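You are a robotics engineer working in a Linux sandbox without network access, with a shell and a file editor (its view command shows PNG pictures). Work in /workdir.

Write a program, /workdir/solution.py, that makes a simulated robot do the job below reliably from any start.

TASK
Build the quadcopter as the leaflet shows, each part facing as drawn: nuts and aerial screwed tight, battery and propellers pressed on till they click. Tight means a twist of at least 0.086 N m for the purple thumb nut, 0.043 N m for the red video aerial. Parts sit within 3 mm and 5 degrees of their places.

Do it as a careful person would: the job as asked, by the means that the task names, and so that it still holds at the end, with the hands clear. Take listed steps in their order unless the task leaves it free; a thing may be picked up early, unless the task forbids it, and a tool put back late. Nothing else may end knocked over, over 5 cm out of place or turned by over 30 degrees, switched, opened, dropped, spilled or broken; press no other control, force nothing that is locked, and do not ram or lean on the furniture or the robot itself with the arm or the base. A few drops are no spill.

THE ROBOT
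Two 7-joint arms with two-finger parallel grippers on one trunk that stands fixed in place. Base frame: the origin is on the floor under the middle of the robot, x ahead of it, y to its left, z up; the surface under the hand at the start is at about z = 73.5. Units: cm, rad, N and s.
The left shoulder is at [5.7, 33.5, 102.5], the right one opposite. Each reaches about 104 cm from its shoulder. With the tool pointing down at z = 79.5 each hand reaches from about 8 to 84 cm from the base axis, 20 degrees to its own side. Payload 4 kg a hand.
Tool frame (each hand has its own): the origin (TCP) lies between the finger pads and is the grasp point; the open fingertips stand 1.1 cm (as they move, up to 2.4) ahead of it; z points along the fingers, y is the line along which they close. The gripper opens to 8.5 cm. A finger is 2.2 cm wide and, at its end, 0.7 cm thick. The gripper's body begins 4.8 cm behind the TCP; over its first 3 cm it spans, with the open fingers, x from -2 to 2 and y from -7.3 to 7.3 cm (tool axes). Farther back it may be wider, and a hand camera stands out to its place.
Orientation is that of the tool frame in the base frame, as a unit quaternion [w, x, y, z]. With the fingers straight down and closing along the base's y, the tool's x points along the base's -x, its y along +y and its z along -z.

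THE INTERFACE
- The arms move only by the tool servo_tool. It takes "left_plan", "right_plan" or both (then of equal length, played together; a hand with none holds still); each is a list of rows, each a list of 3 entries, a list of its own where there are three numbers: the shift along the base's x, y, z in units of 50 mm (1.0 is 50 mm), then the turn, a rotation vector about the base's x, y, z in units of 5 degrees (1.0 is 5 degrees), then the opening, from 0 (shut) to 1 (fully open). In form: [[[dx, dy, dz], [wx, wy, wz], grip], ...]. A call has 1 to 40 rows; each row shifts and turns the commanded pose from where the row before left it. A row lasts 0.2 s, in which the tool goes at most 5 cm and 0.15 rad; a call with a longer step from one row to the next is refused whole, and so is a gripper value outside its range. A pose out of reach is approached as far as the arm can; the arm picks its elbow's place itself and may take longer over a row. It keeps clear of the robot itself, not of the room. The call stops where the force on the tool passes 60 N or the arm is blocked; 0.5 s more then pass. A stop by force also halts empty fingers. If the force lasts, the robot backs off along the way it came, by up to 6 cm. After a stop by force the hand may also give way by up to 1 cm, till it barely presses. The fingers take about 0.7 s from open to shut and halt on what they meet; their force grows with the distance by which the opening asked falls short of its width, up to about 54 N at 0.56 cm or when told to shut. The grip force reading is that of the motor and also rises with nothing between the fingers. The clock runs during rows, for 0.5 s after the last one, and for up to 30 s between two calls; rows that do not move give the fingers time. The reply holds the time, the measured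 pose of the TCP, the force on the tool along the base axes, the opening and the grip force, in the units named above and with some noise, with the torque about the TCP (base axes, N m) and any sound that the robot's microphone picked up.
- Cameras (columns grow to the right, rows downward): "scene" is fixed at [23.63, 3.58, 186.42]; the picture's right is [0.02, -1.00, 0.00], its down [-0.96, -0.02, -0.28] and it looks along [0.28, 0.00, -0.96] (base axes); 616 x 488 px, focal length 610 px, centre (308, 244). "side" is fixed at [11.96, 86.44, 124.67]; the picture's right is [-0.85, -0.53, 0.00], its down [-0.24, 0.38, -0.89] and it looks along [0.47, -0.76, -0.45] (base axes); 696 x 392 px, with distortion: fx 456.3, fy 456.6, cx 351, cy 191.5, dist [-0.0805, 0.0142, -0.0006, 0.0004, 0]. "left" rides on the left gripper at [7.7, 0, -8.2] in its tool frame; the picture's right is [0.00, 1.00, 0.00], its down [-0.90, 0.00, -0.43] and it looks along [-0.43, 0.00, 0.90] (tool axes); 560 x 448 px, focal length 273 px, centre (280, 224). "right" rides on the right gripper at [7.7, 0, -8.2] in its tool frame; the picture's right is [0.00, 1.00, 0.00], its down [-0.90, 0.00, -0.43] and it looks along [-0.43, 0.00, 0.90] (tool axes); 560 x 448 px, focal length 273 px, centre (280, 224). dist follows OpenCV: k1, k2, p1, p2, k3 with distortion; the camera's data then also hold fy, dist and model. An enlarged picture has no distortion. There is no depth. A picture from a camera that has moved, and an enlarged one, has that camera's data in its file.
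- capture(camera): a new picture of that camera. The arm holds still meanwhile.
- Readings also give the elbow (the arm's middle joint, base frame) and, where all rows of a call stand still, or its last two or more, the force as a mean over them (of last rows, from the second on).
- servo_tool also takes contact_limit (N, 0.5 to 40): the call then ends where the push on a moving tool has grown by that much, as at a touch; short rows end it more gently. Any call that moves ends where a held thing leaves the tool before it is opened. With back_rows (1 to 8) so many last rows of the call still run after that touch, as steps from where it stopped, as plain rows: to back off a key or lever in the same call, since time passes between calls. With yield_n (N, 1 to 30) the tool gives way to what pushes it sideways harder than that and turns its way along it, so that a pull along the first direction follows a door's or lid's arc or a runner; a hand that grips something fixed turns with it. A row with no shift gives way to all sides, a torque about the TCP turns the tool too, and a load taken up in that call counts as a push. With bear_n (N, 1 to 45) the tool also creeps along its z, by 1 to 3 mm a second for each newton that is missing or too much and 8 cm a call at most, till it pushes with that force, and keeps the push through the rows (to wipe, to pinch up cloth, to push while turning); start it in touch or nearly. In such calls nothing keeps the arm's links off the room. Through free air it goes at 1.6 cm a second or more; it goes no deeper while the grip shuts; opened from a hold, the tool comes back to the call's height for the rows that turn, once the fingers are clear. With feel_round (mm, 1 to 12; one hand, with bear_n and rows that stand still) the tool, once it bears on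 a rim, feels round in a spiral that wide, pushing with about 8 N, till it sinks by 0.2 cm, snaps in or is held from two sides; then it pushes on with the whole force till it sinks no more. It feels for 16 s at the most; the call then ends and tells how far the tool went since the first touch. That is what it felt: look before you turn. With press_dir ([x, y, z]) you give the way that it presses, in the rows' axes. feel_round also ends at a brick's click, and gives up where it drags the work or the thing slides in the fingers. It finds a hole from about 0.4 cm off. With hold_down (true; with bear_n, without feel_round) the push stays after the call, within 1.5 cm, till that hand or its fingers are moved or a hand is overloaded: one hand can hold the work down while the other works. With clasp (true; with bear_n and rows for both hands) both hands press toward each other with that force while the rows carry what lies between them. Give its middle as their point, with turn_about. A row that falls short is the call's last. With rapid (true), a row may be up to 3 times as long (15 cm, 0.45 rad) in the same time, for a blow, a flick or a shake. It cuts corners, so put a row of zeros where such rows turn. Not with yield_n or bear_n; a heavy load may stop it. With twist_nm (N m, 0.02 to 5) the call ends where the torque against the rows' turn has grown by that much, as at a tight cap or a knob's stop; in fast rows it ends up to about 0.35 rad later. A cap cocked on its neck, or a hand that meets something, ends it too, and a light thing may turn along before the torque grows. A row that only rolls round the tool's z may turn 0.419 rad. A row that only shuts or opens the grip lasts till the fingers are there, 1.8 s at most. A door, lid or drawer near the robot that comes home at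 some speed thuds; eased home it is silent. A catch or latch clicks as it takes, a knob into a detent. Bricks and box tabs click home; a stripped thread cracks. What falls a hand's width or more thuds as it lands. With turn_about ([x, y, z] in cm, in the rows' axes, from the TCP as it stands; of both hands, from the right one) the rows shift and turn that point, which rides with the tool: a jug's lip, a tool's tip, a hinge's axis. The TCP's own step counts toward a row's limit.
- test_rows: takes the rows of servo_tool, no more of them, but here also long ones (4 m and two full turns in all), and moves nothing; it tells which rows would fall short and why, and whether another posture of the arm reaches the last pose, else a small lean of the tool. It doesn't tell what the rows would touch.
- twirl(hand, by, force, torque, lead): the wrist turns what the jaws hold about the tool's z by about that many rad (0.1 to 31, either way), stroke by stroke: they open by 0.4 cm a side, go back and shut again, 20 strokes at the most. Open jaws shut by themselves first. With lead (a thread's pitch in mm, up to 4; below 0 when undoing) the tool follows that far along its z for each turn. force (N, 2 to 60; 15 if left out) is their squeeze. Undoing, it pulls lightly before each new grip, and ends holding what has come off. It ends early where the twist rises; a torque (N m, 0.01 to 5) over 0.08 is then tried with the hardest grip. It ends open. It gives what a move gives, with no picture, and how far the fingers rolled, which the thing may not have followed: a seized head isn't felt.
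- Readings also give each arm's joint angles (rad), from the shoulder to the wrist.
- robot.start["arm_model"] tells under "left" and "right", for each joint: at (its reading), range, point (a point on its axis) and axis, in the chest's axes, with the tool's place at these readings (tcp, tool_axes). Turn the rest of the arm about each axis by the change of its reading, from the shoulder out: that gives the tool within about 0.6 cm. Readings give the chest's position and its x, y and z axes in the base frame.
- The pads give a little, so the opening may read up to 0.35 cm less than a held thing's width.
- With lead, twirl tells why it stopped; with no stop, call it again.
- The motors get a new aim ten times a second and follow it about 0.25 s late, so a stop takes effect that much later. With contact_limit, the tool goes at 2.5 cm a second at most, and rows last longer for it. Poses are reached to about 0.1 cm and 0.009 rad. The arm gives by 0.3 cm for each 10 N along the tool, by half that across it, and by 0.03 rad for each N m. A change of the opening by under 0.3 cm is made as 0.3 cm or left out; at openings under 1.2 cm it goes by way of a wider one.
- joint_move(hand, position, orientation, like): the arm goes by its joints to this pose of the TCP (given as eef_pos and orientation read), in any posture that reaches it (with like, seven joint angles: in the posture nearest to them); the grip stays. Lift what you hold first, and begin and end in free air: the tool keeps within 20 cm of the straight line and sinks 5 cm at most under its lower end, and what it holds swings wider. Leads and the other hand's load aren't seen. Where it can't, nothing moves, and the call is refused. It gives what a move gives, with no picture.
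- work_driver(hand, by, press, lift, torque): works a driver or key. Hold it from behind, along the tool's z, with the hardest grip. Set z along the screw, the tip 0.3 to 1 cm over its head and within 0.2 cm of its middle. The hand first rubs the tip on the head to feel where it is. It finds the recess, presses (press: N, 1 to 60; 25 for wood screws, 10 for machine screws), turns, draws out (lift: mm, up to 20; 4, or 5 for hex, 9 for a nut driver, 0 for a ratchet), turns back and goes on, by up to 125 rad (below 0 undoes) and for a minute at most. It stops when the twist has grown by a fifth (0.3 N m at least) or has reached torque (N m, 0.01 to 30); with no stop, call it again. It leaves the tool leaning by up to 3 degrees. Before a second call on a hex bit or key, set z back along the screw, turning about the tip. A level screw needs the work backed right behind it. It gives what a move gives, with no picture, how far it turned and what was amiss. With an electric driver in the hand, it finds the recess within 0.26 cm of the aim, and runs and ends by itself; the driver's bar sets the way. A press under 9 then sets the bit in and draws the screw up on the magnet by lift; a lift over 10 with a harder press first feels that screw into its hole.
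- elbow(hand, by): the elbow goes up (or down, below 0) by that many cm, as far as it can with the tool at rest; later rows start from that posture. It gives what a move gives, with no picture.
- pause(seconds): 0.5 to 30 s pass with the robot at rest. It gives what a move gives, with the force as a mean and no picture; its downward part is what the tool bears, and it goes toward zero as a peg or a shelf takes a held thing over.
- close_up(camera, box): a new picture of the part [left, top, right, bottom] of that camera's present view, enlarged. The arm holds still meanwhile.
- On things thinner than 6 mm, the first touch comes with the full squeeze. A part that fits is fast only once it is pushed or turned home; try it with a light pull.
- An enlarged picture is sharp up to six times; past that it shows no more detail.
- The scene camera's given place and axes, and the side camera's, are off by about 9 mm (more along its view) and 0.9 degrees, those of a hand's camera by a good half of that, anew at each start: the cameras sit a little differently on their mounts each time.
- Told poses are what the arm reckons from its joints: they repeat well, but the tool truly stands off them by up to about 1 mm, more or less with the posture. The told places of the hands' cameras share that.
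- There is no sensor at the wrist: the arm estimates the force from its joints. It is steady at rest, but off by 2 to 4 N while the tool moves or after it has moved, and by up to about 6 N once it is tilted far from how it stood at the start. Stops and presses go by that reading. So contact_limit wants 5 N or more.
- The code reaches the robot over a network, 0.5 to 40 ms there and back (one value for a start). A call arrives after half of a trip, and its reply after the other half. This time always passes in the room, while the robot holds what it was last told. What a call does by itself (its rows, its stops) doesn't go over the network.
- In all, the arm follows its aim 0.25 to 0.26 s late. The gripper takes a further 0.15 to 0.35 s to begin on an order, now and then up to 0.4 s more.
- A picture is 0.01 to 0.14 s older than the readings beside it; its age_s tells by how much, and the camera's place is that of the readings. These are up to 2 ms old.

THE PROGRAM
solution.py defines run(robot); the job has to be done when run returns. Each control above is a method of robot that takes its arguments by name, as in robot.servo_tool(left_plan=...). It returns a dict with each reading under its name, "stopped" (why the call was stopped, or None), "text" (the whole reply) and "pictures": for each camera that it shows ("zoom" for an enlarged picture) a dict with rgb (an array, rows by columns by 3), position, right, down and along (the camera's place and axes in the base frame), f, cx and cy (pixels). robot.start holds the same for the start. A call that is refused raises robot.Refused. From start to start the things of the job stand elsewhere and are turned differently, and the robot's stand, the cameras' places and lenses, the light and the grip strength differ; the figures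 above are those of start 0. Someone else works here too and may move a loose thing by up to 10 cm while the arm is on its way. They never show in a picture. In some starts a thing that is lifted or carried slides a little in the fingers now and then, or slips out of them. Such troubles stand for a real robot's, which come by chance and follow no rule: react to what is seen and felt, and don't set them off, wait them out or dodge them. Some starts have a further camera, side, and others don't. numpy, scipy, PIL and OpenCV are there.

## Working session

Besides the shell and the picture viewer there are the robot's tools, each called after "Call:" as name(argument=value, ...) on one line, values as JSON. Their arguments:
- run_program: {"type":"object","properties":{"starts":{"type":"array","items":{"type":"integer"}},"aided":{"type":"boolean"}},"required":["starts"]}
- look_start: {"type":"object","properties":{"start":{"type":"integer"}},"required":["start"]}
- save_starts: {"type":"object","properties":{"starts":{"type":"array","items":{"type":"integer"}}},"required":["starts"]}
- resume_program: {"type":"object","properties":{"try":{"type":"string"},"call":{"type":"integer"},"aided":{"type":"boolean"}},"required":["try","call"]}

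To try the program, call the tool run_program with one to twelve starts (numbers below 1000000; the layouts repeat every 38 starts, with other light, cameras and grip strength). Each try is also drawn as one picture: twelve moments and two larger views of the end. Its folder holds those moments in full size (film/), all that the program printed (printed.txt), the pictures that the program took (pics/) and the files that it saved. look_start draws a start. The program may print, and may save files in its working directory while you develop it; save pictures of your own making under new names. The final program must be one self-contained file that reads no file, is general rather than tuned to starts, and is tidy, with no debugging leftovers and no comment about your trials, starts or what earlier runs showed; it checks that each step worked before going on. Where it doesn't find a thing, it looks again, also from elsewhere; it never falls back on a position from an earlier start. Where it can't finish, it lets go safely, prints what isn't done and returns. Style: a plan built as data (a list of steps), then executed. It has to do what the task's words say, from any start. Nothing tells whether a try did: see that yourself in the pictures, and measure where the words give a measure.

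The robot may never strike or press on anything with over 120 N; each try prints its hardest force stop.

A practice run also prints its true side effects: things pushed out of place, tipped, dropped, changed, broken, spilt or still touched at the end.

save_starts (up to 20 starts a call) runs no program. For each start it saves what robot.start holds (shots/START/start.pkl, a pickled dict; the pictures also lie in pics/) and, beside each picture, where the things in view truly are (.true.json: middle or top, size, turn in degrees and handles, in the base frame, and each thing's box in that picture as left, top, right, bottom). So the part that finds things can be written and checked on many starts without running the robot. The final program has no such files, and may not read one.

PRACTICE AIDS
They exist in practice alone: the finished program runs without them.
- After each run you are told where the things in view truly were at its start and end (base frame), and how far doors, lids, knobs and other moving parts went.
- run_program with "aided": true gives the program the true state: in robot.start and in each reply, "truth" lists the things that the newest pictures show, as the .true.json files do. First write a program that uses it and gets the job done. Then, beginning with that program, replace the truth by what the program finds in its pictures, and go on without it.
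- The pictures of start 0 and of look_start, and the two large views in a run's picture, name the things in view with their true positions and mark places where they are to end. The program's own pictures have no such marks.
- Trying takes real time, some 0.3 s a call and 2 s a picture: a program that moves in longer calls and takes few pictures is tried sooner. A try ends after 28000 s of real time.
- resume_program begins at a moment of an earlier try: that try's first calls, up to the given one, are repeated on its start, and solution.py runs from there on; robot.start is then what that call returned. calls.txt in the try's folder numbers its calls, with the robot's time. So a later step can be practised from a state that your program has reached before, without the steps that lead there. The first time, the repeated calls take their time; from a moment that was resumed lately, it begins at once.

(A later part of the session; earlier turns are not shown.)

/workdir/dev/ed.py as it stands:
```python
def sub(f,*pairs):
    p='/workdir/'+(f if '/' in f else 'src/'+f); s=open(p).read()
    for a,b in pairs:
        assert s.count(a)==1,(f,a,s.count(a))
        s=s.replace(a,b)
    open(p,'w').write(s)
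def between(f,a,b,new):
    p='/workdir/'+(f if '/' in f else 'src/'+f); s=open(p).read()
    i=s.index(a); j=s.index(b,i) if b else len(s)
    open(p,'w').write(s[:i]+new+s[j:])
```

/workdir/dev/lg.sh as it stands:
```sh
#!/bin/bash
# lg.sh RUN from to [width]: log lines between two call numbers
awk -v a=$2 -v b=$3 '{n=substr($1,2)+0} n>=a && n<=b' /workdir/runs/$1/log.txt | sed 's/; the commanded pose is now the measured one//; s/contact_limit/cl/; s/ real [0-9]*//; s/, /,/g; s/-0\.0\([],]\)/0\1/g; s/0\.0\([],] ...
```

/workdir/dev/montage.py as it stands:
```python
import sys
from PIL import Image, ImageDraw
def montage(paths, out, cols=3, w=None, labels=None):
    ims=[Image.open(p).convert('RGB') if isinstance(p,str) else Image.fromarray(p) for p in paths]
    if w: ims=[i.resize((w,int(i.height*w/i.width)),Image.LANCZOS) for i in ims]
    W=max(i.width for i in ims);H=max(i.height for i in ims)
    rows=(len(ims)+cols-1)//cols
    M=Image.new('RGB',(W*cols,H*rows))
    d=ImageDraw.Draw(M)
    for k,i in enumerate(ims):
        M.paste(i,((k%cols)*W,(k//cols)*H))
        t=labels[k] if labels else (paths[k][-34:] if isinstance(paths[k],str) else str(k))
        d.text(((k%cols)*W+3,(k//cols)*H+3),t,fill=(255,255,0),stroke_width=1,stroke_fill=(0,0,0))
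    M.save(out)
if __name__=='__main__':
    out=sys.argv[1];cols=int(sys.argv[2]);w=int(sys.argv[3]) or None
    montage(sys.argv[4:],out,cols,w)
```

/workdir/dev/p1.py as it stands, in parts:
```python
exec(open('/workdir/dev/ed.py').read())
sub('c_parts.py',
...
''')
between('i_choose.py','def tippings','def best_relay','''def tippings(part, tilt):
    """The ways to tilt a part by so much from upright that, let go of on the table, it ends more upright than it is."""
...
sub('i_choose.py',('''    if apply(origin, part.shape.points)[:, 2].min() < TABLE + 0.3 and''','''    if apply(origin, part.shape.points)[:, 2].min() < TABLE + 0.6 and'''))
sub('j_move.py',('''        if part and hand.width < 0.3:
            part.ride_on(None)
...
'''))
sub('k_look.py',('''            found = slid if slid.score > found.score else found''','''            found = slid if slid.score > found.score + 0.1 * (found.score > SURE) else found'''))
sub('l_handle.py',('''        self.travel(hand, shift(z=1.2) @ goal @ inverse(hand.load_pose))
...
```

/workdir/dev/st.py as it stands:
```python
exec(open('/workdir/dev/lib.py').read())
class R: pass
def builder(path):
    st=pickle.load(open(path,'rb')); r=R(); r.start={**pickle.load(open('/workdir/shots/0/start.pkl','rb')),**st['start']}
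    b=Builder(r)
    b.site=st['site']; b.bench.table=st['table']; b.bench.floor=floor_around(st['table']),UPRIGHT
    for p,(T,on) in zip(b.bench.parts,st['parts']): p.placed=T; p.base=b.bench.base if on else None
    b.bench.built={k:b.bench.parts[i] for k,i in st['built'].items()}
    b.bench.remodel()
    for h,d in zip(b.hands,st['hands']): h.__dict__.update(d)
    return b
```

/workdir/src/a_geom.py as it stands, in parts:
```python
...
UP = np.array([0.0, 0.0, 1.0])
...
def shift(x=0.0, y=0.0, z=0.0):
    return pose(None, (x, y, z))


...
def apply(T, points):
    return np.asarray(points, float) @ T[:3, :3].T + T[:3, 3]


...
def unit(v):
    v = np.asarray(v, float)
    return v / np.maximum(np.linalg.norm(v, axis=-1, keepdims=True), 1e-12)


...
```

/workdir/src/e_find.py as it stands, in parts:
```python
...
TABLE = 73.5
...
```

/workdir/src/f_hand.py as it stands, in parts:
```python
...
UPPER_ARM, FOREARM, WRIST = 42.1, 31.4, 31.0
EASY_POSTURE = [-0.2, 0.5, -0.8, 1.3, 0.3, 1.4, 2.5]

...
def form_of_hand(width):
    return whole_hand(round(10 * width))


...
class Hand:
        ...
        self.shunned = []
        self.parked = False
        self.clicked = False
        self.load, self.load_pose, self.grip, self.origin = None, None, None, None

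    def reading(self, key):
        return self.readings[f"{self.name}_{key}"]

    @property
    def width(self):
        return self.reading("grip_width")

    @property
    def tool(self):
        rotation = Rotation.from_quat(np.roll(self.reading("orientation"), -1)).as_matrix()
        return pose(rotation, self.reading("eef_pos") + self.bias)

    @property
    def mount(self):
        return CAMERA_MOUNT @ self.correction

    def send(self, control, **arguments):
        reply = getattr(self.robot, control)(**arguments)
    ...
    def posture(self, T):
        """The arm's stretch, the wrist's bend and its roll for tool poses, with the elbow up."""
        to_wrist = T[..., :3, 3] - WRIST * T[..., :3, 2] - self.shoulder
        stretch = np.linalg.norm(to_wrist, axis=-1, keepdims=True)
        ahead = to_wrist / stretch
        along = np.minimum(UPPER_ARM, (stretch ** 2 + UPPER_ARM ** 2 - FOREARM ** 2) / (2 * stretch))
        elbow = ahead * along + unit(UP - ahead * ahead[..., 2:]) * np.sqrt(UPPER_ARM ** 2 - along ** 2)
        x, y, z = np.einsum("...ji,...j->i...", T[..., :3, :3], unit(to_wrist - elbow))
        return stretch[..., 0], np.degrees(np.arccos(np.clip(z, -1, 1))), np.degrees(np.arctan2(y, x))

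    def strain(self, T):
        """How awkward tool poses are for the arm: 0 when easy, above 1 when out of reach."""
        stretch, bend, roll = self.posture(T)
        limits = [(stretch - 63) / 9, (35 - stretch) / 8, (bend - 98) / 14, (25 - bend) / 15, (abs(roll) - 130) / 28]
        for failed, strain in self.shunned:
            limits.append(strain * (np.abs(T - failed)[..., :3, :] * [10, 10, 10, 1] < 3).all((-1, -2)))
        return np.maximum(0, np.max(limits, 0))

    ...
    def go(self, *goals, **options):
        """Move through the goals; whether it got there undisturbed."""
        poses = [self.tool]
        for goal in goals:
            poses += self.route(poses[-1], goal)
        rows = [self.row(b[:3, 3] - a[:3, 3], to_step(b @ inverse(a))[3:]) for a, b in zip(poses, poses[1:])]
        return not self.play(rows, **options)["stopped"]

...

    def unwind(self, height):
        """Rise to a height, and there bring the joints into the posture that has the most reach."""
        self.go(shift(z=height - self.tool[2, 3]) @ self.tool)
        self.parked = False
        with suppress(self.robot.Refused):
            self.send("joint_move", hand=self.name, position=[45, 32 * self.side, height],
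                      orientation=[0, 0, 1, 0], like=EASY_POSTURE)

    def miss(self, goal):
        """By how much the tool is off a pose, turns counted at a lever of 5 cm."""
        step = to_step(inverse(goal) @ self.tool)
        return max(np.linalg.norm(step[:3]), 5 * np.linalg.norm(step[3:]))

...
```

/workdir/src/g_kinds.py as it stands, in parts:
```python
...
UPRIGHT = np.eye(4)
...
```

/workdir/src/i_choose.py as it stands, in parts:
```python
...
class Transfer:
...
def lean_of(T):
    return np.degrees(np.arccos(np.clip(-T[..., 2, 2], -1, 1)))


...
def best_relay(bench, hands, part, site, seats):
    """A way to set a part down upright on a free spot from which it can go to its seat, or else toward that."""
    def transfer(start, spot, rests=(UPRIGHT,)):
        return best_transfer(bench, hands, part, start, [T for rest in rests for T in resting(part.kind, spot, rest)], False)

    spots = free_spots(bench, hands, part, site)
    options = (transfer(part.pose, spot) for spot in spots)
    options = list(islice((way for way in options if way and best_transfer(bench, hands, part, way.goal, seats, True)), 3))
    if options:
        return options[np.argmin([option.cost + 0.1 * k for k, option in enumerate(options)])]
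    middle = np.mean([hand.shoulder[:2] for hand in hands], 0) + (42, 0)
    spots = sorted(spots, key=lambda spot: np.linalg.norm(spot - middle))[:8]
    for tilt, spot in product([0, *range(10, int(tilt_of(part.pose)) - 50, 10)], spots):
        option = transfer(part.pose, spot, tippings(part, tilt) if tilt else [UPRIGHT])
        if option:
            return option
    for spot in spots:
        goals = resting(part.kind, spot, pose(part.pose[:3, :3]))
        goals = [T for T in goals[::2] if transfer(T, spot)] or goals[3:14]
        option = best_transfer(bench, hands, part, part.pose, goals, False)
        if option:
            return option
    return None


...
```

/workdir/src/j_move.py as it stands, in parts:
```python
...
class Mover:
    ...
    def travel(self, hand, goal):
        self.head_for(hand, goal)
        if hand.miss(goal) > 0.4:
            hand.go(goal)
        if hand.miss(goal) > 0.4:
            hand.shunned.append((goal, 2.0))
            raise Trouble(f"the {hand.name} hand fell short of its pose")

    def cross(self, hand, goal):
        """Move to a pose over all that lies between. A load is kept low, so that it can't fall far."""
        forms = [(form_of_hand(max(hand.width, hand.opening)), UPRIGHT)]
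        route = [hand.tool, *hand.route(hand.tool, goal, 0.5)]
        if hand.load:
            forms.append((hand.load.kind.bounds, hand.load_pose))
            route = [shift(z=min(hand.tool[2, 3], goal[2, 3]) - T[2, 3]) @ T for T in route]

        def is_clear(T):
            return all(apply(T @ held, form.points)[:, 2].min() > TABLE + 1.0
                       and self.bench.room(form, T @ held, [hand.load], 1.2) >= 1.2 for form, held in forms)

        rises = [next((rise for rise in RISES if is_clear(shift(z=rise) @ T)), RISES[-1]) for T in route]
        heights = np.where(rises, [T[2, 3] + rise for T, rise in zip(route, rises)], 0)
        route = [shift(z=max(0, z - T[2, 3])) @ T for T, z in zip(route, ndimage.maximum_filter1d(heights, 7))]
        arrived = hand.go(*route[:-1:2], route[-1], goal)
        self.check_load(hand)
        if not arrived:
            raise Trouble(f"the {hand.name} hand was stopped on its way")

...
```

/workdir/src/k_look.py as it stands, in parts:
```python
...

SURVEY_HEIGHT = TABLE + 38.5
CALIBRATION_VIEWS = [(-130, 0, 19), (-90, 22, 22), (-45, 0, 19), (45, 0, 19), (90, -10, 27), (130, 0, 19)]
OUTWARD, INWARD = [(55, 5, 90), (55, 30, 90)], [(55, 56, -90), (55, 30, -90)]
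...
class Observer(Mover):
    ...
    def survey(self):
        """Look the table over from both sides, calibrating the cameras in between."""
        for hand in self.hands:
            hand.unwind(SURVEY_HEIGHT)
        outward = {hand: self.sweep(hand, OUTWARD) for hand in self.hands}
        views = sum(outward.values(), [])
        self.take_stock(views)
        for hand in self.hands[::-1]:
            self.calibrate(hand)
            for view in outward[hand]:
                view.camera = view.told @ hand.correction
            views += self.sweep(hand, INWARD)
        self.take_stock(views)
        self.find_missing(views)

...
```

```bash
cd /workdir && cat dev/t3.py; echo ----; cat dev/t5.py; echo ----; cat dev/lib.py | head -40; grep -h '> take aerial' runs/04[49]_*/log.txt | sed 's/real.*//' | awk '{print $4,$5,$6,$7,$8,$9,$10}' | grep -v 'lean0/0.*cost0.[0]'
```

```text
"""offline planner test on the true layouts (props placed at random)"""
exec(open('/workdir/dev/lib.py').read())
class R: pass
NAMES={'drone bottom plate':BOTTOM,'blue motor driver board':DRIVER,'purple flight controller':CONTROLLER,'small drone camera':CAMERA,'drone top plate':TOP,'red motor arm':RED_ARM,'white motor arm':WHITE_ARM,'purple thumb nut':NUT,'red video aerial':AERIAL,'grey flight battery':BATTERY,'yellow propeller':YELLOW_PROPELLER}
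def world(s):
    r=R(); r.start=pickle.load(open(f'/workdir/shots/{s}/start.pkl','rb')); B=Builder(r); b=B.bench
    g=sorted(glob.glob(f'/workdir/runs/*_start{s}/state_5?.pkl'))
    if g:
        st=pickle.load(open(g[-1],'rb')); b.table=st['table']
        for p,(T,on) in zip(b.parts,st['parts']): p.placed=T
    else:
        vs=[View(a['pic']) for a in pickle.load(open(f'/workdir/runs/011_start{s}/views.pkl','rb'))[:12]]
        b.table=Chart(vs).tabletop(); b.floor=floor_around(b.table),UPRIGHT; b.identify(vs,b.parts[:1]); b.identify(vs,b.parts[1:])
    return B
def say(tag,p,o): 
    return f" {tag}:{p.kind.name[:7]}"+(f"({o.hand.name[0]}{o.cost:.1f}"+(f",{lean_of(p.pose@o.hold):.0f}°" if lean_of(p.pose@o.hold)>3 else '')+")" if o else 'NONE')
def play(B,s):
    b=B.bench
    t=time.time(); site=B.site=best_site(b,B.hands); line=f"{s} plate {b.base.pose[:2,3].round()} site {site.round()}"
    goal=flat(*site,TABLE); moved=apart(BOTTOM.shape,goal,b.base.pose)>.5
    for p in b.loose():
        if in_the_way(site,p,p.pose) and (moved or p.kind not in EARLY):
            st=next(x for x in PLAN if x.kind is p.kind); o=best_relay(b,B.hands,p,site,[goal@place_in_drone(st)@turn('z',a) for a in p.kind.spins]); line+=say('CLEAR',p,o)
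            if o: p.pose=o.goal
    if moved: line+=say('MOVE',b.base,best_transfer(b,B.hands,b.base,b.base.pose,[goal],False)); b.base.pose=goal
    for st in PLAN:
        for k in range(4):
            parts=[p for p in b.loose() if p.kind is st.kind]
            os_=[(best_transfer(b,B.hands,p,p.pose,B.seats(st),True),p) for p in parts]; os_=[o for o in os_ if o[0]]
            if os_: break
            o=best_relay(b,B.hands,parts[0],site,B.seats(st)); line+=say('RELAY',parts[0],o)
            if not o: break
            parts[0].pose=o.goal
        if os_: o,p=min(os_,key=lambda o:o[0].cost); line+=f" {o.hand.name[0]}{o.cost:.1f}" if o.cost>.8 else ''; p.pose=o.goal
        else: p=parts[0]; p.pose=B.seats(st)[0]; line+=' FAIL'
        p.ride_on(b.base); b.built[st.name]=p
    print(line,round(time.time()-t),'s',flush=True)
if __name__=='__main__':
    for s in map(int,sys.argv[1:]): play(world(s),s)
----
"""offline: can each kind be righted from each of its stable poses?"""
exec(open('/workdir/dev/t3.py').read().split("if __name__")[0])
from scipy.spatial import ConvexHull, Delaunay
def com(kind):
    P=kind.shape.points; lo,hi=P.min(0),P.max(0); g=np.random.default_rng(0).uniform(lo,hi,(60000,3)); ins=np.zeros(len(g),bool)
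    for f in kind.shape.faces: ins|=((g@kind.shape.planes[f,:3].T-kind.shape.planes[f,3]).max(1)<0)
    return g[ins].mean(0)
def stable(kind):
    P=kind.shape.points; H=ConvexHull(P); c=com(kind); out=[]
    for eq in np.unique(H.equations.round(2),axis=0):
        n=unit(eq[:3]); d=(P@n).max(); on=P[P@n>d-0.03]
        R=Rotation.align_vectors([[0,0,-1]],[n])[0].as_matrix(); q=(on@R.T)[:,:2]; cc=(R@c)[:2]
        try: h=ConvexHull(q)
        except Exception: continue
        m=-(h.equations[:,:2]@cc+h.equations[:,2]).max()
        if m>0.08 and all(min(np.degrees(np.arccos(np.clip(apply(turn('z',s),n)@o,-1,1))) for s in kind.spins)>25 for o,_,_ in out): out.append((n,pose(R),m))
    return out
B=world(0); b=B.bench; site=B.site=np.r_[54,-2,204.]
b.base.pose=flat(*site,TABLE)
keep=[b.leaflet,b.base]
kinds=[k for k,_ in INVENTORY if k.grips and k not in (BLUE_PROPELLER,WHITE_ARM,BOTTOM)]
if sys.argv[1:]: kinds=[k for k in kinds if any(a in k.name for a in sys.argv[1:])]
rng=np.random.default_rng(1)
for p in b.parts:
    if p not in keep: p.pose=None
for k in kinds:
    p=next(p for p in b.parts if p.kind is k)
    st=next(x for x in PLAN if x.kind is k); seats=[b.base.pose@place_in_drone(st)@turn('z',a) for a in k.spins]
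    for n,rest,m in stable(k):
        if tilt_of(rest)<5: continue
        for spot in ((55,28),(42,-25),(66,-26)):
            t=time.time(); p.pose=resting(k,spot,rest)[rng.integers(24)]; line=f"{k.name} down{n.round(1)} m{m:.2f} {spot}"
            for _ in range(5):
                if best_transfer(b,B.hands,p,p.pose,seats,True): line+=' OK'; break
                if not can_be_taken(b,B.hands,p,p.pose): line+=' RAKE'; break
                o=best_relay(b,B.hands,p,site,seats)
                if not o: line+=' NONE'; break
                line+=f" ({o.hand.name[0]} g{k.grips.index(o.grip) if False else [id(g) for g in k.grips].index(id(o.grip))} c{o.cost:.1f} lean{lean_of(p.pose@o.hold):.0f}/{lean_of(o.goal@o.hold):.0f} tilt{tilt_of(o.goal):.0f})"
                p.pose=o.goal
                if 5<tilt_of(o.goal) and abs(tilt_of(o.goal)-tilt_of(rest))>3:
                    n2=-p.pose[2,:3]; cand=stable(k); r=max(cand,key=lambda c:(c[0]@n2 if tilt_of(c[1])<tilt_of(p.pose) else -2))[1]
                    p.pose=resting(k,p.middle[:2],r)[rng.integers(24)]; line+=f"->{tilt_of(r):.0f}"; 
            print(line,round(time.time()-t),'s',flush=True)
    p.pose=None
----
import os
import sys,glob,pickle,json,time
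sys.path.insert(0,'/workdir/dev')
for f in sorted(glob.glob('/workdir/src/[a-z]_*.py')): exec(compile(open(f).read(),f,'exec'))
from montage import montage
def draw(view,shape,T,others=(),col=(255,0,255),im=None,zoom=1,span=0.1):
    if im is None: im=cv2.resize((255*(view.rgb/255.)**0.8).astype(np.uint8),None,fx=zoom,fy=zoom,interpolation=cv2.INTER_CUBIC)
    o=Outline(view,shape,T,others,count=3000)
    if len(o):
        g,t=Matches(view,o,T,span).misfit(T,0.4*span)
        for u,tt in zip((view.project(apply(T,o.points))+0.5)*zoom-0.5,t):
            cv2.circle(im,(int(u[0]*16),int(u[1]*16)),12,(0,255,255) if tt>0.2 else col,-1,cv2.LINE_AA,4)
    return im
def wire(view,solids,T,im=None,col=(255,0,255),zoom=1):
    if im is None: im=cv2.resize((255*(view.rgb/255.)**0.7).astype(np.uint8),None,fx=zoom,fy=zoom,interpolation=cv2.INTER_CUBIC)
    sh=Shape(solids); u=(view.project(apply(T,sh.points))+.5)*zoom-.5
    for e in sh.edges: cv2.line(im,tuple(np.int32(u[e[0]]*16)),tuple(np.int32(u[e[1]]*16)),col,1,cv2.LINE_AA,4)
    return im
def truth(s):
    out={}
    for f in glob.glob(f'/workdir/shots/{s}/pics/*.true.json'):
        d=json.load(open(f))
        for a in (d if isinstance(d,list) else d['things']): out[(a['name'],tuple(a['centre']))]=a
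    return list(out.values())
def plan_view(b,extra=(),box=(20,110,-66,66),k=5):
    im=np.full((int((box[1]-box[0])*k),int((box[3]-box[2])*k),3),90,np.uint8)
    px=lambda P:np.int32(np.c_[(box[3]-P[:,1])*k,(box[1]-P[:,0])*k])
    cv2.fillConvexPoly(im,px(b.table),(100,140,112))
    items=[(p.shape,p.pose) for p in b.known()]+list(extra)
    sol=[(apply(T,s.rings.reshape(-1,3)),s.paint) for shp,T in items for s in shp.solids]
    for P,c in sorted(sol,key=lambda a:a[0][:,2].max()):
        h=cv2.convexHull(px(P))
        if c=='unsure': cv2.polylines(im,[h],True,(255,0,255))
        else: cv2.fillConvexPoly(im,h,PAINTS[c])
    for y in (33.5,-33.5): cv2.circle(im,tuple(map(int,px(np.array([[5.7,y]]))[0])),int(72*k),(255,255,255))
    return im
aerial[48.0, 46.6, 74.3] left lean35/52 open3.3 cost1.45
aerial[52.0, 49.9, 77.1] left lean0/0 open3.3 cost0.12
aerial[70.9, 27.4, 74.3] left lean35/52 open2.4 cost2.71
aerial[68.0, 34.1, 77.1] left lean0/0 open3.3 cost0.11
aerial[75.0, 37.5, 74.3] left lean12/12 open3.3 cost0.37
aerial[48.1, 14.0, 74.3] left lean36/53 open3.3 cost1.55
aerial[32.8, 15.3, 74.3] left lean35/52 open3.3 cost1.44
aerial[63.2, 20.2, 74.2] left lean35/52 open3.3 cost1.36
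aerial[49.9, 3.3, 74.3] right lean35/52 open3.3 cost1.29
aerial[34.9, -2.5, 74.3] right lean35/52 open3.3 cost1.95
aerial[62.7, 18.1, 74.3] right lean35/52 open3.3 cost1.20
aerial[61.9, 18.0, 77.1] left lean0/0 open3.3 cost0.11
aerial[64.6, 51.5, 74.3] left lean35/52 open3.3 cost1.18
aerial[71.8, 25.8, 74.3] left lean0/0 open3.3 cost0.16
aerial[48.0, 10.2, 74.3] right lean35/53 open3.3 cost1.23
aerial[75.6, 0.0, 74.3] left lean24/24 open3.3 cost0.98
aerial[46.3, -16.2, 74.3] right lean35/53 open3.3 cost1.34
aerial[67.8, 30.7, 74.3] left lean35/35 open8.5 cost2.42
aerial[78.2, -17.8, 74.3] right lean36/53 open3.3 cost1.57
aerial[59.9, 4.1, 77.1] left lean0/0 open3.3 cost0.13
aerial[40.0, 1.9, 74.2] left lean7/7 open3.3 cost0.27
aerial[40.1, 1.8, 74.2] right lean36/53 open3.3 cost1.72
aerial[39.9, 2.0, 74.2] right lean36/53 open3.3 cost1.76
aerial[82.6, -13.8, 74.3] right lean24/24 open8.5 cost1.75
aerial[50.0, -2.1, 74.2] left lean35/53 open3.3 cost1.51
aerial[39.5, 33.5, 74.3] left lean35/52 open3.3 cost1.60
aerial[47.9, 46.8, 74.3] left lean35/52 open3.3 cost1.58
aerial[48.1, 46.0, 77.1] left lean0/0 open3.3 cost0.16
aerial[79.3, -4.0, 74.3] right lean24/24 open8.5 cost1.74
aerial[47.9, 16.0, 74.3] left lean36/53 open3.3 cost1.62
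aerial[71.3, 27.3, 74.3] left lean35/52 open2.4 cost2.75
aerial[60.0, 26.2, 77.1] left lean0/0 open3.3 cost0.23
aerial[59.7, 15.6, 74.3] left lean35/52 open3.3 cost1.49
aerial[80.2, 32.6, 74.3] left lean24/24 open3.3 cost0.87
aerial[38.1, 12.1, 74.2] right lean35/52 open3.3 cost1.73
aerial[39.7, 14.7, 74.3] right lean35/52 open3.3 cost1.47
aerial[59.4, 19.4, 74.3] left lean35/52 open2.4 cost3.30
aerial[45.1, 33.5, 74.3] left lean35/52 open3.3 cost1.64
aerial[64.6, 51.6, 74.3] left lean35/52 open3.3 cost1.18
```

```bash
cd /workdir && cat > dev/t16.py <<'E'
exec(open('/workdir/dev/st.py').read())
def swivel(h,T):
    to_wrist = T[:3, 3] - WRIST * T[:3, 2] - h.shoulder
    s=np.linalg.norm(to_wrist); ahead=to_wrist/s
    along = min(UPPER_ARM, (s ** 2 + UPPER_ARM ** 2 - FOREARM ** 2) / (2 * s))
    elbow = ahead * along + unit(UP - ahead * ahead[2]) * np.sqrt(UPPER_ARM ** 2 - along ** 2)
    f=unit(to_wrist-elbow); n=unit(np.cross(UP,ahead)); d=np.cross(n,f)
    return np.degrees(np.arctan2(T[:3,2]@n,T[:3,2]@d)), np.degrees(np.arctan2(T[:3,2]@d,T[:3,2]@f))
rows=[]
for d in sorted(glob.glob('/workdir/runs/04[49]_*')):
    b=builder(sorted(glob.glob(d+'/state_*.pkl'))[0]); last=None
    for f in sorted(glob.glob(d+'/v/*.pkl'),key=lambda f:int(f.split('/')[-1][:-4])):
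        v=pickle.load(open(f,'rb')); h=b.hands[v['hand']=='right']; T=v['tool']
        p=np.array([*h.posture(T),*swivel(h,T)])
        if (p[4]<28 or abs(p[3])>60) and (last is None or abs(p-last).max()>8):
            print(d[-12:],f.split('/')[-1][:-4],h.name[0],'lean %.0f'%lean_of(T),'stretch,bend,roll,swivel,signed',p.round().astype(int)); last=p
E
python3 dev/t16.py
```

```text
044_start114 385 l lean 0 stretch,bend,roll,swivel,signed [ 34  19 -87   0  19]
044_start114 474 l lean 35 stretch,bend,roll,swivel,signed [ 42  33  48 -74  10]
044_start114 522 r lean 0 stretch,bend,roll,swivel,signed [ 40  26 -64   1  26]
044_start116 393 l lean 24 stretch,bend,roll,swivel,signed [ 50  22 -59 -33  19]
044_start116 426 l lean 35 stretch,bend,roll,swivel,signed [ 54  39 -71  55  25]
044_start116 514 r lean 0 stretch,bend,roll,swivel,signed [ 38  24 -61   1  24]
044_start117 364 l lean 0 stretch,bend,roll,swivel,signed [  40   26 -134    0   26]
044_start117 592 r lean 0 stretch,bend,roll,swivel,signed [ 41  27 100   0  27]
044_start119 58 r lean 0 stretch,bend,roll,swivel,signed [35 28 73  1 28]
044_start119 62 r lean 0 stretch,bend,roll,swivel,signed [34 19 72 -1 19]
044_start119 313 l lean 0 stretch,bend,roll,swivel,signed [42 28 29 -1 28]
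044_start119 587 r lean 0 stretch,bend,roll,swivel,signed [ 35  19 -73   0  19]
044_start121 62 r lean 0 stretch,bend,roll,swivel,signed [ 40  27 103   0  27]
044_start121 89 l lean 0 stretch,bend,roll,swivel,signed [42 28 -7  0 28]
044_start121 167 l lean 0 stretch,bend,roll,swivel,signed [36 21  8  1 21]
044_start121 219 l lean 0 stretch,bend,roll,swivel,signed [  38   24 -133    0   24]
044_start121 264 l lean 0 stretch,bend,roll,swivel,signed [  41   27 -119    1   27]
044_start121 735 r lean 0 stretch,bend,roll,swivel,signed [41 28 96  0 28]
044_start121 752 r lean 0 stretch,bend,roll,swivel,signed [32 25 61  0 25]
044_start121 756 r lean 0 stretch,bend,roll,swivel,signed [31 15 62  0 15]
044_start123 58 r lean 35 stretch,bend,roll,swivel,signed [  35   21   14 -150  -18]
044_start123 231 l lean 0 stretch,bend,roll,swivel,signed [38 24 76 -1 24]
044_start123 316 l lean 0 stretch,bend,roll,swivel,signed [ 35  19 -94   1  19]
044_start123 365 l lean 0 stretch,bend,roll,swivel,signed [36 20 85  0 20]
044_start123 591 r lean 0 stretch,bend,roll,swivel,signed [ 35  20 118  -1  20]
044_start126 194 l lean 0 stretch,bend,roll,swivel,signed [ 39  25 -57   0  25]
044_start126 270 r lean 45 stretch,bend,roll,swivel,signed [ 61  24  92 -66  10]
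044_start126 379 l lean 0 stretch,bend,roll,swivel,signed [  36   21 -116    0   21]
044_start126 428 l lean 0 stretch,bend,roll,swivel,signed [36 20 64  1 20]
044_start126 447 r lean 0 stretch,bend,roll,swivel,signed [39 25 42  0 25]
044_start126 705 r lean 0 stretch,bend,roll,swivel,signed [36 21 95  0 21]
044_start127 150 l lean 0 stretch,bend,roll,swivel,signed [ 36  22 -32   0  22]
044_start127 216 l lean 0 stretch,bend,roll,swivel,signed [40 25 22  0 25]
044_start127 371 r lean 52 stretch,bend,roll,swivel,signed [ 58  47  59 -76  14]
044_start127 502 r lean 0 stretch,bend,roll,swivel,signed [ 37  23 119   0  23]
044_start128 225 l lean 0 stretch,bend,roll,swivel,signed [ 41  28 154   1  28]
044_start128 263 r lean 45 stretch,bend,roll,swivel,signed [ 51  47 118  70  20]
044_start128 297 l lean 0 stretch,bend,roll,swivel,signed [42 28  9  1 28]
044_start128 498 l lean 35 stretch,bend,roll,swivel,signed [  50   39 -119  -59   23]
044_start128 610 r lean 0 stretch,bend,roll,swivel,signed [37 23 49  0 23]
044_start128 656 r lean 0 stretch,bend,roll,swivel,signed [37 23 24  0 23]
044_start130 239 l lean 0 stretch,bend,roll,swivel,signed [ 41  27 -31   1  27]
044_start130 291 l lean 0 stretch,bend,roll,swivel,signed [ 40  26 -51   0  26]
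044_start130 366 l lean 0 stretch,bend,roll,swivel,signed [ 34  19 -94  -1  19]
044_start130 453 r lean 52 stretch,bend,roll,swivel,signed [ 56  64  47 -62  44]
044_start130 527 r lean 0 stretch,bend,roll,swivel,signed [40 26 49  0 26]
044_start130 572 r lean 0 stretch,bend,roll,swivel,signed [ 35  21 110   0  21]
044_start132 295 l lean 0 stretch,bend,roll,swivel,signed [ 41  27 -51   0  27]
044_start132 564 r lean 0 stretch,bend,roll,swivel,signed [  39   25 -115   -1   25]
049_start133 71 r lean 35 stretch,bend,roll,swivel,signed [63 21 -4 -3 21]
049_start133 82 r lean 35 stretch,bend,roll,swivel,signed [ 47  26 115  74   8]
049_start133 85 l lean 35 stretch,bend,roll,swivel,signed [ 52  40 120  58  24]
049_start133 230 l lean 35 stretch,bend,roll,swivel,signed [  63   32 -121   36   27]
049_start133 241 l lean 35 stretch,bend,roll,swivel,signed [ 50  31 -71  64  15]
049_start133 523 l lean 24 stretch,bend,roll,swivel,signed [50 26 73 37 21]
049_start133 578 r lean 53 stretch,bend,roll,swivel,signed [  59   66 -129  -61   48]
049_start133 675 r lean 24 stretch,bend,roll,swivel,signed [ 51  29 -71 -35  24]
049_start133 734 r lean 24 stretch,bend,roll,swivel,signed [ 47  32 -98 -42  25]
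049_start135 120 r lean 0 stretch,bend,roll,swivel,signed [35 20 38  0 20]
049_start135 270 l lean 0 stretch,bend,roll,swivel,signed [ 37  22 103   1  22]
049_start135 564 l lean 7 stretch,bend,roll,swivel,signed [ 45  28 -35  11  27]
049_start135 619 r lean 35 stretch,bend,roll,swivel,signed [ 31  30  -7 110 -11]
049_start135 623 r lean 35 stretch,bend,roll,swivel,signed [ 33  31   0 119 -16]
049_start135 772 r lean 0 stretch,bend,roll,swivel,signed [  36   21 -130    0   21]
049_start136 62 r lean 0 stretch,bend,roll,swivel,signed [ 41  27 -32   0  27]
049_start136 725 r lean 24 stretch,bend,roll,swivel,signed [51 28 70 35 23]
049_start137 75 r lean 0 stretch,bend,roll,swivel,signed [41 27 22  0 27]
049_start137 322 l lean 0 stretch,bend,roll,swivel,signed [ 40  27 111   0  27]
049_start137 558 r lean 0 stretch,bend,roll,swivel,signed [  40   26 -103    0   26]
049_start152 408 l lean 0 stretch,bend,roll,swivel,signed [ 35  20 -97   0  20]
049_start152 560 l lean 35 stretch,bend,roll,swivel,signed [ 37  31  38 -85   3]
049_start152 703 r lean 0 stretch,bend,roll,swivel,signed [ 40  26 -64   0  26]
049_start153 311 l lean 0 stretch,bend,roll,swivel,signed [ 39  25 128  -1  25]
049_start153 405 l lean 0 stretch,bend,roll,swivel,signed [35 20 11  0 20]
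049_start154 132 r lean 0 stretch,bend,roll,swivel,signed [42 28 78  0 28]
049_start154 397 l lean 24 stretch,bend,roll,swivel,signed [47 14 38 25 13]
049_start154 509 l lean 35 stretch,bend,roll,swivel,signed [ 54  40 -73  54  26]
049_start156 187 l lean 0 stretch,bend,roll,swivel,signed [30 22 58  1 22]
049_start156 191 l lean 0 stretch,bend,roll,swivel,signed [28 11 55 -1 11]
049_start156 207 l lean 0 stretch,bend,roll,swivel,signed [39 24 78  0 24]
049_start156 504 l lean 35 stretch,bend,roll,swivel,signed [ 44  36 131  68  16]
049_start156 629 r lean 0 stretch,bend,roll,swivel,signed [ 36  21 138   0  21]
049_start156 647 r lean 0 stretch,bend,roll,swivel,signed [ 34  26 -70   0  26]
049_start156 651 r lean 0 stretch,bend,roll,swivel,signed [ 33  17 -69   1  17]
049_start158 154 l lean 0 stretch,bend,roll,swivel,signed [ 36  22 104   0  22]
049_start158 262 r lean 46 stretch,bend,roll,swivel,signed [  48   17 -156 -164  -17]
049_start158 273 r lean 45 stretch,bend,roll,swivel,signed [ 59  47  67 -63  26]
049_start158 312 l lean 0 stretch,bend,roll,swivel,signed [36 23 41  0 23]
049_start158 560 r lean 35 stretch,bend,roll,swivel,signed [ 41  32 129  78   7]
049_start158 564 r lean 35 stretch,bend,roll,swivel,signed [ 42  30 137  89   0]
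049_start158 610 r lean 36 stretch,bend,roll,swivel,signed [ 45  36 117  68  15]
049_start158 754 r lean 0 stretch,bend,roll,swivel,signed [38 25 50  0 25]
049_start158 807 r lean 0 stretch,bend,roll,swivel,signed [ 40  26 130   0  26]
049_start160 175 l lean 0 stretch,bend,roll,swivel,signed [ 39  26 -68   0  26]
049_start160 582 r lean 0 stretch,bend,roll,swivel,signed [ 32  25 -57   0  25]
049_start160 586 r lean 0 stretch,bend,roll,swivel,signed [ 31  15 -58  -1  15]
049_start163 159 l lean 0 stretch,bend,roll,swivel,signed [ 40  27 -76   0  27]
049_start163 211 l lean 0 stretch,bend,roll,swivel,signed [34 26  7 -1 26]
049_start163 215 l lean 0 stretch,bend,roll,swivel,signed [33 16  9  1 16]
049_start163 363 l lean 0 stretch,bend,roll,swivel,signed [  34   27 -127    0   27]
049_start163 455 l lean 35 stretch,bend,roll,swivel,signed [ 33  38 -22  69  16]
049_start163 459 l lean 35 stretch,bend,roll,swivel,signed [ 32  35 -11  82   6]
049_start163 598 r lean 0 stretch,bend,roll,swivel,signed [ 35  20 -62   0  20]
049_start166 231 l lean 0 stretch,bend,roll,swivel,signed [ 34  19 -25   0  19]
049_start166 249 l lean 0 stretch,bend,roll,swivel,signed [41 27  9  0 27]
049_start166 477 l lean 35 stretch,bend,roll,swivel,signed [  49   39 -119  -59   22]
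049_start166 595 r lean 0 stretch,bend,roll,swivel,signed [37 23 34 -1 23]
049_start166 618 r lean 0 stretch,bend,roll,swivel,signed [  37   22 -103    0   22]
```

```bash
cd /workdir && dev/lg.sh 049_start158 604 632 200 | grep -v 'fit#.*pin_down' | cut -c1-200; echo; dev/lg.sh 049_start133 410 420 170;  echo; dev/lg.sh 049_start163 361 371 170
```

```text
[605] r 13  t1715 p[37.09,18.57,87.22] e[-0.28,-0.12,-0.13] w8.51 F[0.3,0.2,-0.6]
[607] r 13  t1718 p[35.27,13.77,87.27] e[-0.23,-0.08,-0.11] w8.51 F[0.2,-0.3,-2.3]
[608] < examine 1.0
[608] WORLD leaflet[87.8,2.7,7.0] bottom plate[50.4,0,138.7] yellow propeller[40.3,-13.1,84.8] yellow propeller[55.2,-38.7,-116.5] blue propeller[45.9,-32.5,6.8] blue propeller[66.0,-44.0,44.7] batter
[608] STATE review 
[608] > mount aerial
[608] > move_aside aerial[39.7,14.7,74.3]
[608] > take aerial[39.7,14.7,74.3] right lean35/52 open3.3 cost1.47
[609] r 21  t1728 p[40.58,8.77,80.22] e[-0.19,-0.18,-0.06] w4.31 F[2.2,-0.8,-2.8]
[610]   fit#610 spot aerial score 0.96 n495 d[0.06,0.01,0] rot[0,0,0]
[611] r 2  t1730 p[40.33,10,78.5] e[-0.24,-0.21,-0.09] w3.33 F[2.4,-1.7,-2.9]
[612] r 2 {'cl': 8} t1731 p[40.15,11.47,76.53] e[-0.21,-0.18,-0.06] w3.33 F[2.0,-1.5,-3.5]
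[613] r 1  t1733 p[40.16,11.49,76.55] e[-0.2,-0.16,-0.04] w1.81 F[2.4,-1.5,-2.9]
[614]   fit#614 measure_grasp aerial score 0.98 n452 d[-0.07,0.06,-0.04] rot[0.1,0,0.8]
[615] r 1  t1734 p[40.11,11.53,78.06] e[-0.24,-0.16,-0.02] w1.81 F[2.3,-1.5,-4.1]
[615] < take 1.0
[615] > set_down right 
[616] r 21  t1740 p[36.03,15.07,82.24] e[-0.31,-0.17,-0.09] w1.81 F[0.5,1.9,-0.9]
[616] > lower right  
[617] r 1  t1741 p[36.13,15.04,82.23] e[-0.29,-0.21,-0.1] w1.81 F[0.7,1.6,-1.7]
[618] r 14 {'cl': 6} t1744 p[36.15,15.03,80.42] e[0,0,0] w1.81 F[0.4,3.0,-0.4] stopped in row 13 (right hand): the force on the tool changed by as much as was asked; the commanded pose now lies on the
[618] < lower -0.086
[619] r 1  t1745 p[36.15,15.03,80.41] e[0,0,-0.01] w2.53 F[0.6,3.3,-0.9]
[620] r 2  t1746 p[35.82,15.19,80.67] e[2.77,-1.62,-2.48] w2.53 F[1.3,2.4,-2.0] right hand out of reach,approached as far as the arm can: row 1 (row 1: the arm would meet the other arm; short by 1.8 c
[621]   fit#621 spot aerial score 0.67 n493 d[-0.16,0.1,0] rot[0,0,-3.3]
[621] > take aerial[37.8,14.1,77.1] right lean0/0 open3.3 cost0.01
[622] r 12  t1747 p[35.79,15.25,80.86] e[0.73,-0.47,-7.26] w4.31 F[1.5,2.5,-1.8] right hand out of reach,approached as far as the arm can: row 1 (row 1: the arm would meet the other arm; short by 1.3 
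[623] r 10  t1751 p[37.77,14.06,85.59] e[0.66,-0.51,-7.31] w4.31 F[-0.4,0,-0.5]
[624]   fit#624 spot aerial score 0.94 n536 d[0.08,-0.01,0] rot[0,0,1.4]
[625] r 2  t1752 p[37.88,14.03,83.66] e[0.63,-0.56,-7.28] w3.33 F[1.0,0.1,-0.8]
[626] r 3 {'cl': 8} t1754 p[37.98,14.12,81.15] e[0.7,-0.53,-7.27] w3.33 F[0.7,-0.9,-1.6]
[627] r 1  t1755 p[37.98,14.13,81.16] e[0.7,-0.52,-7.26] w1.73 F[0.5,-1.0,-1.2]
[628]   fit#628 measure_grasp aerial score 0.95 n443 d[0.01,0,-0.05] rot[-0.5,0.3,-3.4]
[629] r 1  t1756 p[37.97,14.11,82.71] e[0.68,-0.53,-7.22] w1.73 F[0.2,0.4,-2.4]
[629] < take 1.0
[630] r 13  t1760 p[55.25,-4.39,87.1] e[0.62,-0.54,-7.35] w1.73 F[0.7,0.4,-1.2]
[630] > line_up
[631]   fit#631 measure_load aerial score 0.96 n188 d[0.01,-0.02,-0.01] rot[-0.2,0,0]
[631]   fit#631 measure_drone drone score 0.80 n732 d[0.04,0.08,0] rot[0,0,0.2]
[631]   fit#631 measure_host top plate score 0.91 n905 d[-0.02,-0.02,0] rot[0,0,-0.5]
[632] r 1  t1761 p[55.31,-4.32,86.64] e[0.63,-0.51,-7.3] w1.73 F[0.5,0.6,-1.3]

[410]   fit#410 measure_drone drone score 0.86 n822 d[-0.01,-0.02,0] rot[0,0,-0.4]
[410]   fit#410 measure thumb nut score 0.75 n173 d[0,0.02,-0.02] rot[-0.2,0.1,0]
[410] < seated front right nut [0,0.02,-0.02] tilt 0.2 yaw -0.0
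[410] STATE mount front right nut
[410] > mount rear left nut
[410] > take thumb nut[76.6,39.9,74.4] left lean0/0 open3.0 cost0.51
[411] l 31  t1033 p[76.58,39.78,81.48] e[0.06,-0.09,0.06] w4.08 F[-1.0,-0.5,1.0]
[412]   fit#412 spot thumb nut score 0.90 n440 d[-0.06,-0.1,0] rot[0,0,-7.1]
[413] l 2  t1034 p[76.47,39.81,79.49] e[0.02,-0.07,0.07] w3.08 F[1.2,-0.7,2.0]
[414] l 3 {'cl': 8} t1036 p[76.53,39.77,76.9] e[0.05,-0.1,-0.01] w3.08 F[-1.2,-1.1,2.8]
[415] l 1  t1037 p[76.51,39.75,76.99] e[0.03,-0.12,0.08] w0.0 F[-1.1,-1.0,2.1]
[416] l 1  t1038 p[76.51,39.75,76.99] e[0.03,-0.12,0.08] w3.08 F[-1.0,-1.0,2.1]
[417] l 2  t1039 p[76.48,39.87,81.94] e[0,-0.05,0.05] w3.08 F[0,2.0,-0.6]
[417] TROUBLE the fingers did not get hold of the thumb nut
[417] > let_go left
[418] l 5  t1041 p[76.43,39.9,91.45] e[-0.05,-0.02,-0.01] w3.08 F[0.4,-1.5,-0.4]
[418] > let_go right
[419] l 28  t1047 p[38.01,53.81,105.51] e[-0.04,-0.21,0] w3.08 F[0.3,-0.8,-0.7]
[419] > review
[420] l 2  t1048 p[37.98,53.84,112.01] e[-0.07,-0.18,0.01] w3.08 F[0.9,-0.3,0.4]

[361]   fit#361 measure_drone drone score 0.88 n571 d[0.03,-0.04,0] rot[0,0,-0.7]
[361]   fit#361 measure thumb nut score 0.76 n206 d[-0.02,0,-0.01] rot[-0.1,0,0]
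[361] < seated rear left nut [-0.02,0,-0.01] tilt 0.1 yaw 0.0
[361] STATE mount rear left nut
[361] > mount rear right nut
[361] > take thumb nut[38.6,27.7,74.4] left lean0/0 open3.0 cost0.11
[362] l 13  t1064 p[38.62,27.66,81.53] e[0,0.05,-0.02] w4.08 F[2.4,-1.7,1.6]
[363]   fit#363 spot thumb nut score 0.90 n449 d[-0.01,-0.1,0] rot[0,0,5.8]
[364] l 2  t1065 p[38.65,27.52,79.48] e[0.03,0.01,-0.01] w3.07 F[2.0,-1.2,0.2]
[365] l 3 {'cl': 8} t1067 p[38.56,27.55,76.96] e[-0.03,0,-0.03] w3.07 F[1.0,0.9,1.3]
[366] l 1  t1068 p[38.59,27.59,76.99] e[0,0.04,0] w0.0 F[0.9,0.8,1.6]
[367] l 1  t1069 p[38.59,27.59,76.99] e[0,0.04,0] w3.07 F[0.9,0.9,1.6]
[368] l 2  t1070 p[38.67,27.53,82.02] e[0.05,0.01,0.05] w3.07 F[2.4,-0.7,0.8]
[368] TROUBLE the fingers did not get hold of the thumb nut
[368] > let_go left
[369] l 5  t1072 p[38.66,27.57,91.47] e[0.04,0.05,0.01] w3.07 F[-0.8,0.9,-0.4]
[369] > let_go right
[370] l 11  t1074 p[38.05,54.08,105.52] e[0.1,0.13,0.03] w3.07 F[2.8,-1.4,1.8]
[370] > review
[371] l 2  t1075 p[38.04,54.0,112.06] e[0.09,0.05,0.09] w3.07 F[0.7,1.3,0.4]
```

```bash
cd /workdir && cat > /tmp/a.py <<'E'
exec(open('/workdir/dev/st.py').read())
out=[]
for d in sorted(glob.glob('/workdir/runs/04[49]_*')):
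    b=builder(sorted(glob.glob(d+'/state_*.pkl'))[0])
    for f in glob.glob(d+'/v/*.pkl'):
        v=pickle.load(open(f,'rb')); h=b.hands[v['hand']=='right']; T=v['tool']; w=apply(T,(0,0,-WRIST))
        out.append((np.linalg.norm(w-h.shoulder*(1,-1,1)).round(1),np.linalg.norm(w[:2]).round(1),w.round(),d[-12:],f.split('/')[-1],h.name))
for k in (0,1):
    for o in sorted(out,key=lambda o:o[k])[:6]: print(o)
    print()
E
python3 /tmp/a.py; grep -h WORLD runs/049_start133/log.txt runs/049_start163/log.txt | grep -o 'thumb nut[^]]*]' | tr '\n' ' '
```

```text
(np.float64(10.6), np.float64(31.0), array([ 14.,  27., 100.]), '049_start158', '621.pkl', 'right')
(np.float64(11.2), np.float64(25.9), array([ 11.,  24., 102.]), '044_start126', '608.pkl', 'right')
(np.float64(13.0), np.float64(33.5), array([ 18.,  28., 103.]), '044_start128', '274.pkl', 'right')
(np.float64(13.6), np.float64(33.2), array([ 18.,  28., 102.]), '049_start135', '630.pkl', 'right')
(np.float64(17.8), np.float64(28.5), array([ 19.,  21., 102.]), '044_start130', '453.pkl', 'right')
(np.float64(25.5), np.float64(35.0), array([ 28.,  21., 103.]), '049_start158', '273.pkl', 'right')

(np.float64(11.2), np.float64(25.9), array([ 11.,  24., 102.]), '044_start126', '608.pkl', 'right')
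(np.float64(17.8), np.float64(28.5), array([ 19.,  21., 102.]), '044_start130', '453.pkl', 'right')
(np.float64(37.9), np.float64(29.6), array([ 29.,  -5., 112.]), '044_start125', '258.pkl', 'left')
(np.float64(37.8), np.float64(29.6), array([ 29.,  -5., 112.]), '049_start163', '119.pkl', 'left')
(np.float64(37.0), np.float64(29.7), array([ 29.,  -5., 108.]), '044_start125', '262.pkl', 'left')
(np.float64(36.0), np.float64(29.7), array([ 28.,   9., 118.]), '049_start158', '558.pkl', 'right')

thumb nut[76.6, 39.9, -4.7] thumb nut[83.6, 42.5, 4.8] thumb nut[57.1, 26.3, -0.5] thumb nut[56.4, 55.9, 1.3] thumb nut[80.9, 47.2, -52.0] thumb nut[83.5, 42.5, 9.7] thumb nut[64.9, 20.2, 1.1] thumb nut[38.6, 27.7, -3.0] thumb nut[50.0, 41.6, -1.7] thumb nut[55.5, 49.2, -4.0] thumb nut[42.3, 36.4, -3.4] 
```

```bash
cd /workdir && python3 dev/t3.py $(seq 0 27) > /tmp/t3_before.txt 2>&1 &
cd /workdir && sleep 5 && python3 - <<'E'
exec(open('/workdir/dev/ed.py').read())
sub('f_hand.py',
('''        """The arm's stretch, the wrist's bend and its roll for tool poses, with the elbow up."""''',
 '''        """For tool poses and a raised elbow: the arm's stretch, the wrist's bend, its roll and the bend's sideways swivel."""'''),
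('''        x, y, z = np.einsum("...ji,...j->i...", T[..., :3, :3], unit(to_wrist - elbow))
        return stretch[..., 0], np.degrees(np.arccos(np.clip(z, -1, 1))), np.degrees(np.arctan2(y, x))
''','''        forearm, across = unit(to_wrist - elbow), unit(np.cross(UP, ahead))
        x, y, z = np.einsum("...ji,...j->i...", T[..., :3, :3], forearm)
        swivel = np.arctan2(*((T[..., :3, 2] * way).sum(-1) for way in (across, np.cross(across, forearm))))
        return stretch[..., 0], *np.degrees([np.arccos(np.clip(z, -1, 1)), np.arctan2(y, x), swivel])
'''),
('''        stretch, bend, roll = self.posture(T)
        limits = [(stretch - 63) / 9, (35 - stretch) / 8, (bend - 98) / 14, (25 - bend) / 15, (abs(roll) - 130) / 28]
''','''        stretch, bend, roll, swivel = self.posture(T)
        to_other_shoulder = np.linalg.norm(T[..., :3, 3] - WRIST * T[..., :3, 2] - self.shoulder * (1, -1, 1), axis=-1)
        limits = [(stretch - 63) / 9, (35 - stretch) / 8, (bend - 98) / 14, (25 - bend) / 15, (abs(roll) - 130) / 28,
                  (abs(swivel) - 55) / 35, (30 - to_other_shoulder) / 10]
'''),
('''    @property
    def mount(self):''','''    @property
    def flipped(self):
        """Whether the wrist is bent the other way, in which the arm may swing its elbow down to roll the tool."""
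        return self.reading("joint angles")[5] < 0

    @property
    def mount(self):'''))
sub('j_move.py',
('''        if hand.miss(goal) > 0.4:
            hand.shunned.append((goal, 2.0))''','''        if hand.miss(goal) > 0.4 or hand.flipped and not hand.load:
            hand.shunned.append((goal, 2.0))'''),
('''        forms = [(form_of_hand(max(hand.width, hand.opening)), UPRIGHT)]
''','''        if hand.flipped and not hand.load:
            hand.unwind()
        forms = [(form_of_hand(max(hand.width, hand.opening)), UPRIGHT)]
'''))
sub('f_hand.py',
('''    def unwind(self, height):
        """Rise to a height, and there bring the joints into the posture that has the most reach."""
        self.go(shift(z=height - self.tool[2, 3]) @ self.tool)''','''    def unwind(self):
        """Rise well over the table, and there bring the joints into the posture that has the most reach."""
        self.go(shift(z=SURVEY_HEIGHT - self.tool[2, 3]) @ self.tool)'''),
('''position=[45, 32 * self.side, height],''','''position=[45, 32 * self.side, SURVEY_HEIGHT],'''),
('''EASY_POSTURE = ''','''SURVEY_HEIGHT = TABLE + 38.5
EASY_POSTURE = '''))
sub('k_look.py',('''SURVEY_HEIGHT = TABLE + 38.5
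''',''),('''        for hand in self.hands:
            hand.unwind(SURVEY_HEIGHT)''','''        for hand in self.hands:
            hand.unwind()'''),('hand.unwind(SURVEY_HEIGHT)','hand.unwind()'))
sub('i_choose.py',('''        goals = [T for T in goals[::2] if transfer(T, spot)] or goals[3:14]
''','''        costs = np.array([way.cost if (way := transfer(T, spot)) else np.inf for T in goals[::2]])
        goals = [T for T, cost in zip(goals[::2], costs) if cost < costs.min() + 0.3] or goals[3:14]
'''))
E
grep -n 'unwind\|posture(' src/*.py; grep -n '^TABLE' src/*.py; python3 dev/t3.py $(seq 0 27) > /tmp/t3_after.txt 2>&1; wait; paste -d'\n' /tmp/t3_before.txt /tmp/t3_after.txt | sed 's/plate.*site \[[^]]*\]//' | cut -c1-230
```

```text
src/f_hand.py:89:    def posture(self, T):
src/f_hand.py:103:        stretch, bend, roll, swivel = self.posture(T)
src/f_hand.py:116:        roll0 = self.posture(start)[2]
src/f_hand.py:120:        expected = self.posture(goal)[2] - roll0 + wrap(self.bearing(goal) - self.bearing(start))
src/f_hand.py:155:    def unwind(self):
src/j_move.py:36:            hand.unwind()
src/k_look.py:28:            hand.unwind()
src/k_look.py:52:            hand.unwind()
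src/e_find.py:5:TABLE = 73.5
0  CLEAR:red arm(l0.0) CLEAR:flight (r0.0) CLEAR:camera(l0.0) MOVE:bottom (r0.0) RELAY:white a(l0.5,12°) RELAY:aerial(l1.6,35°) RELAY:battery(l0.9,35°) RELAY:yellow (r0.4,12°) 8 s
0  CLEAR:red arm(l0.0) CLEAR:flight (r0.0) CLEAR:camera(l0.0) MOVE:bottom (r0.0) RELAY:white a(l0.5,12°) RELAY:aerial(l1.6,35°) RELAY:battery(l1.0,35°) RELAY:yellow (r0.4,12°) 8 s
1  CLEAR:yellow (r0.0) CLEAR:camera(l0.0) MOVE:bottom (l0.0) RELAY:flight (l0.5,12°) RELAY:aerial(r1.7,24°) RELAY:aerial(l1.3,35°) RELAY:battery(r0.7,12°) 5 s
1  CLEAR:yellow (r0.0) CLEAR:camera(l0.0) MOVE:bottom (l0.0) RELAY:flight (l0.5,12°) RELAY:aerial(r1.7,24°) RELAY:aerial(l1.3,35°) RELAY:battery(r0.7,12°) 5 s
2  CLEAR:yellow (l0.0) CLEAR:red arm(l0.0) CLEAR:flight (r0.0) MOVE:bottom (r0.0) RELAY:white a(l0.6,12°) RELAY:thumb n(l0.6,12°) RELAY:thumb n(l0.4,12°) RELAY:thumb n(l0.8,24°) RELAY:aerial(l2.7,35°) 5 s
2  CLEAR:yellow (l0.0) CLEAR:red arm(l0.0) CLEAR:flight (r0.0) MOVE:bottom (r0.0) RELAY:white a(l0.6,12°) RELAY:thumb n(l0.6,12°) RELAY:thumb n(l0.4,12°) RELAY:thumb n(l0.8,24°) RELAY:aerial(l2.8,35°) 5 s
3  CLEAR:battery(r0.0) MOVE:bottom (r0.0) RELAY:thumb n(l0.6,24°) RELAY:aerial(l0.4,12°) RELAY:aerial(l1.2,35°) 6 s
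3  CLEAR:battery(r0.0) MOVE:bottom (r0.0) RELAY:thumb n(l0.6,24°) RELAY:aerial(l0.4,12°) RELAY:aerial(l1.2,45°) 6 s
Traceback (most recent call last):
Traceback (most recent call last):
  File "/workdir/dev/t3.py", line 39, in <module>
  File "/workdir/dev/t3.py", line 39, in <module>
    for s in map(int,sys.argv[1:]): play(world(s),s)
  File "/workdir/dev/t3.py", line 12, in world
  File "/workdir/dev/t3.py", line 12, in world
    vs=[View(a['pic']) for a in pickle.load(open(f'/workdir/runs/011_start{s}/views.pkl','rb'))[:12]]
FileNotFoundError: [Errno 2] No such file or directory: '/workdir/runs/011_start4/views.pkl'
FileNotFoundError: [Errno 2] No such file or directory: '/workdir/runs/011_start4/views.pkl'
```

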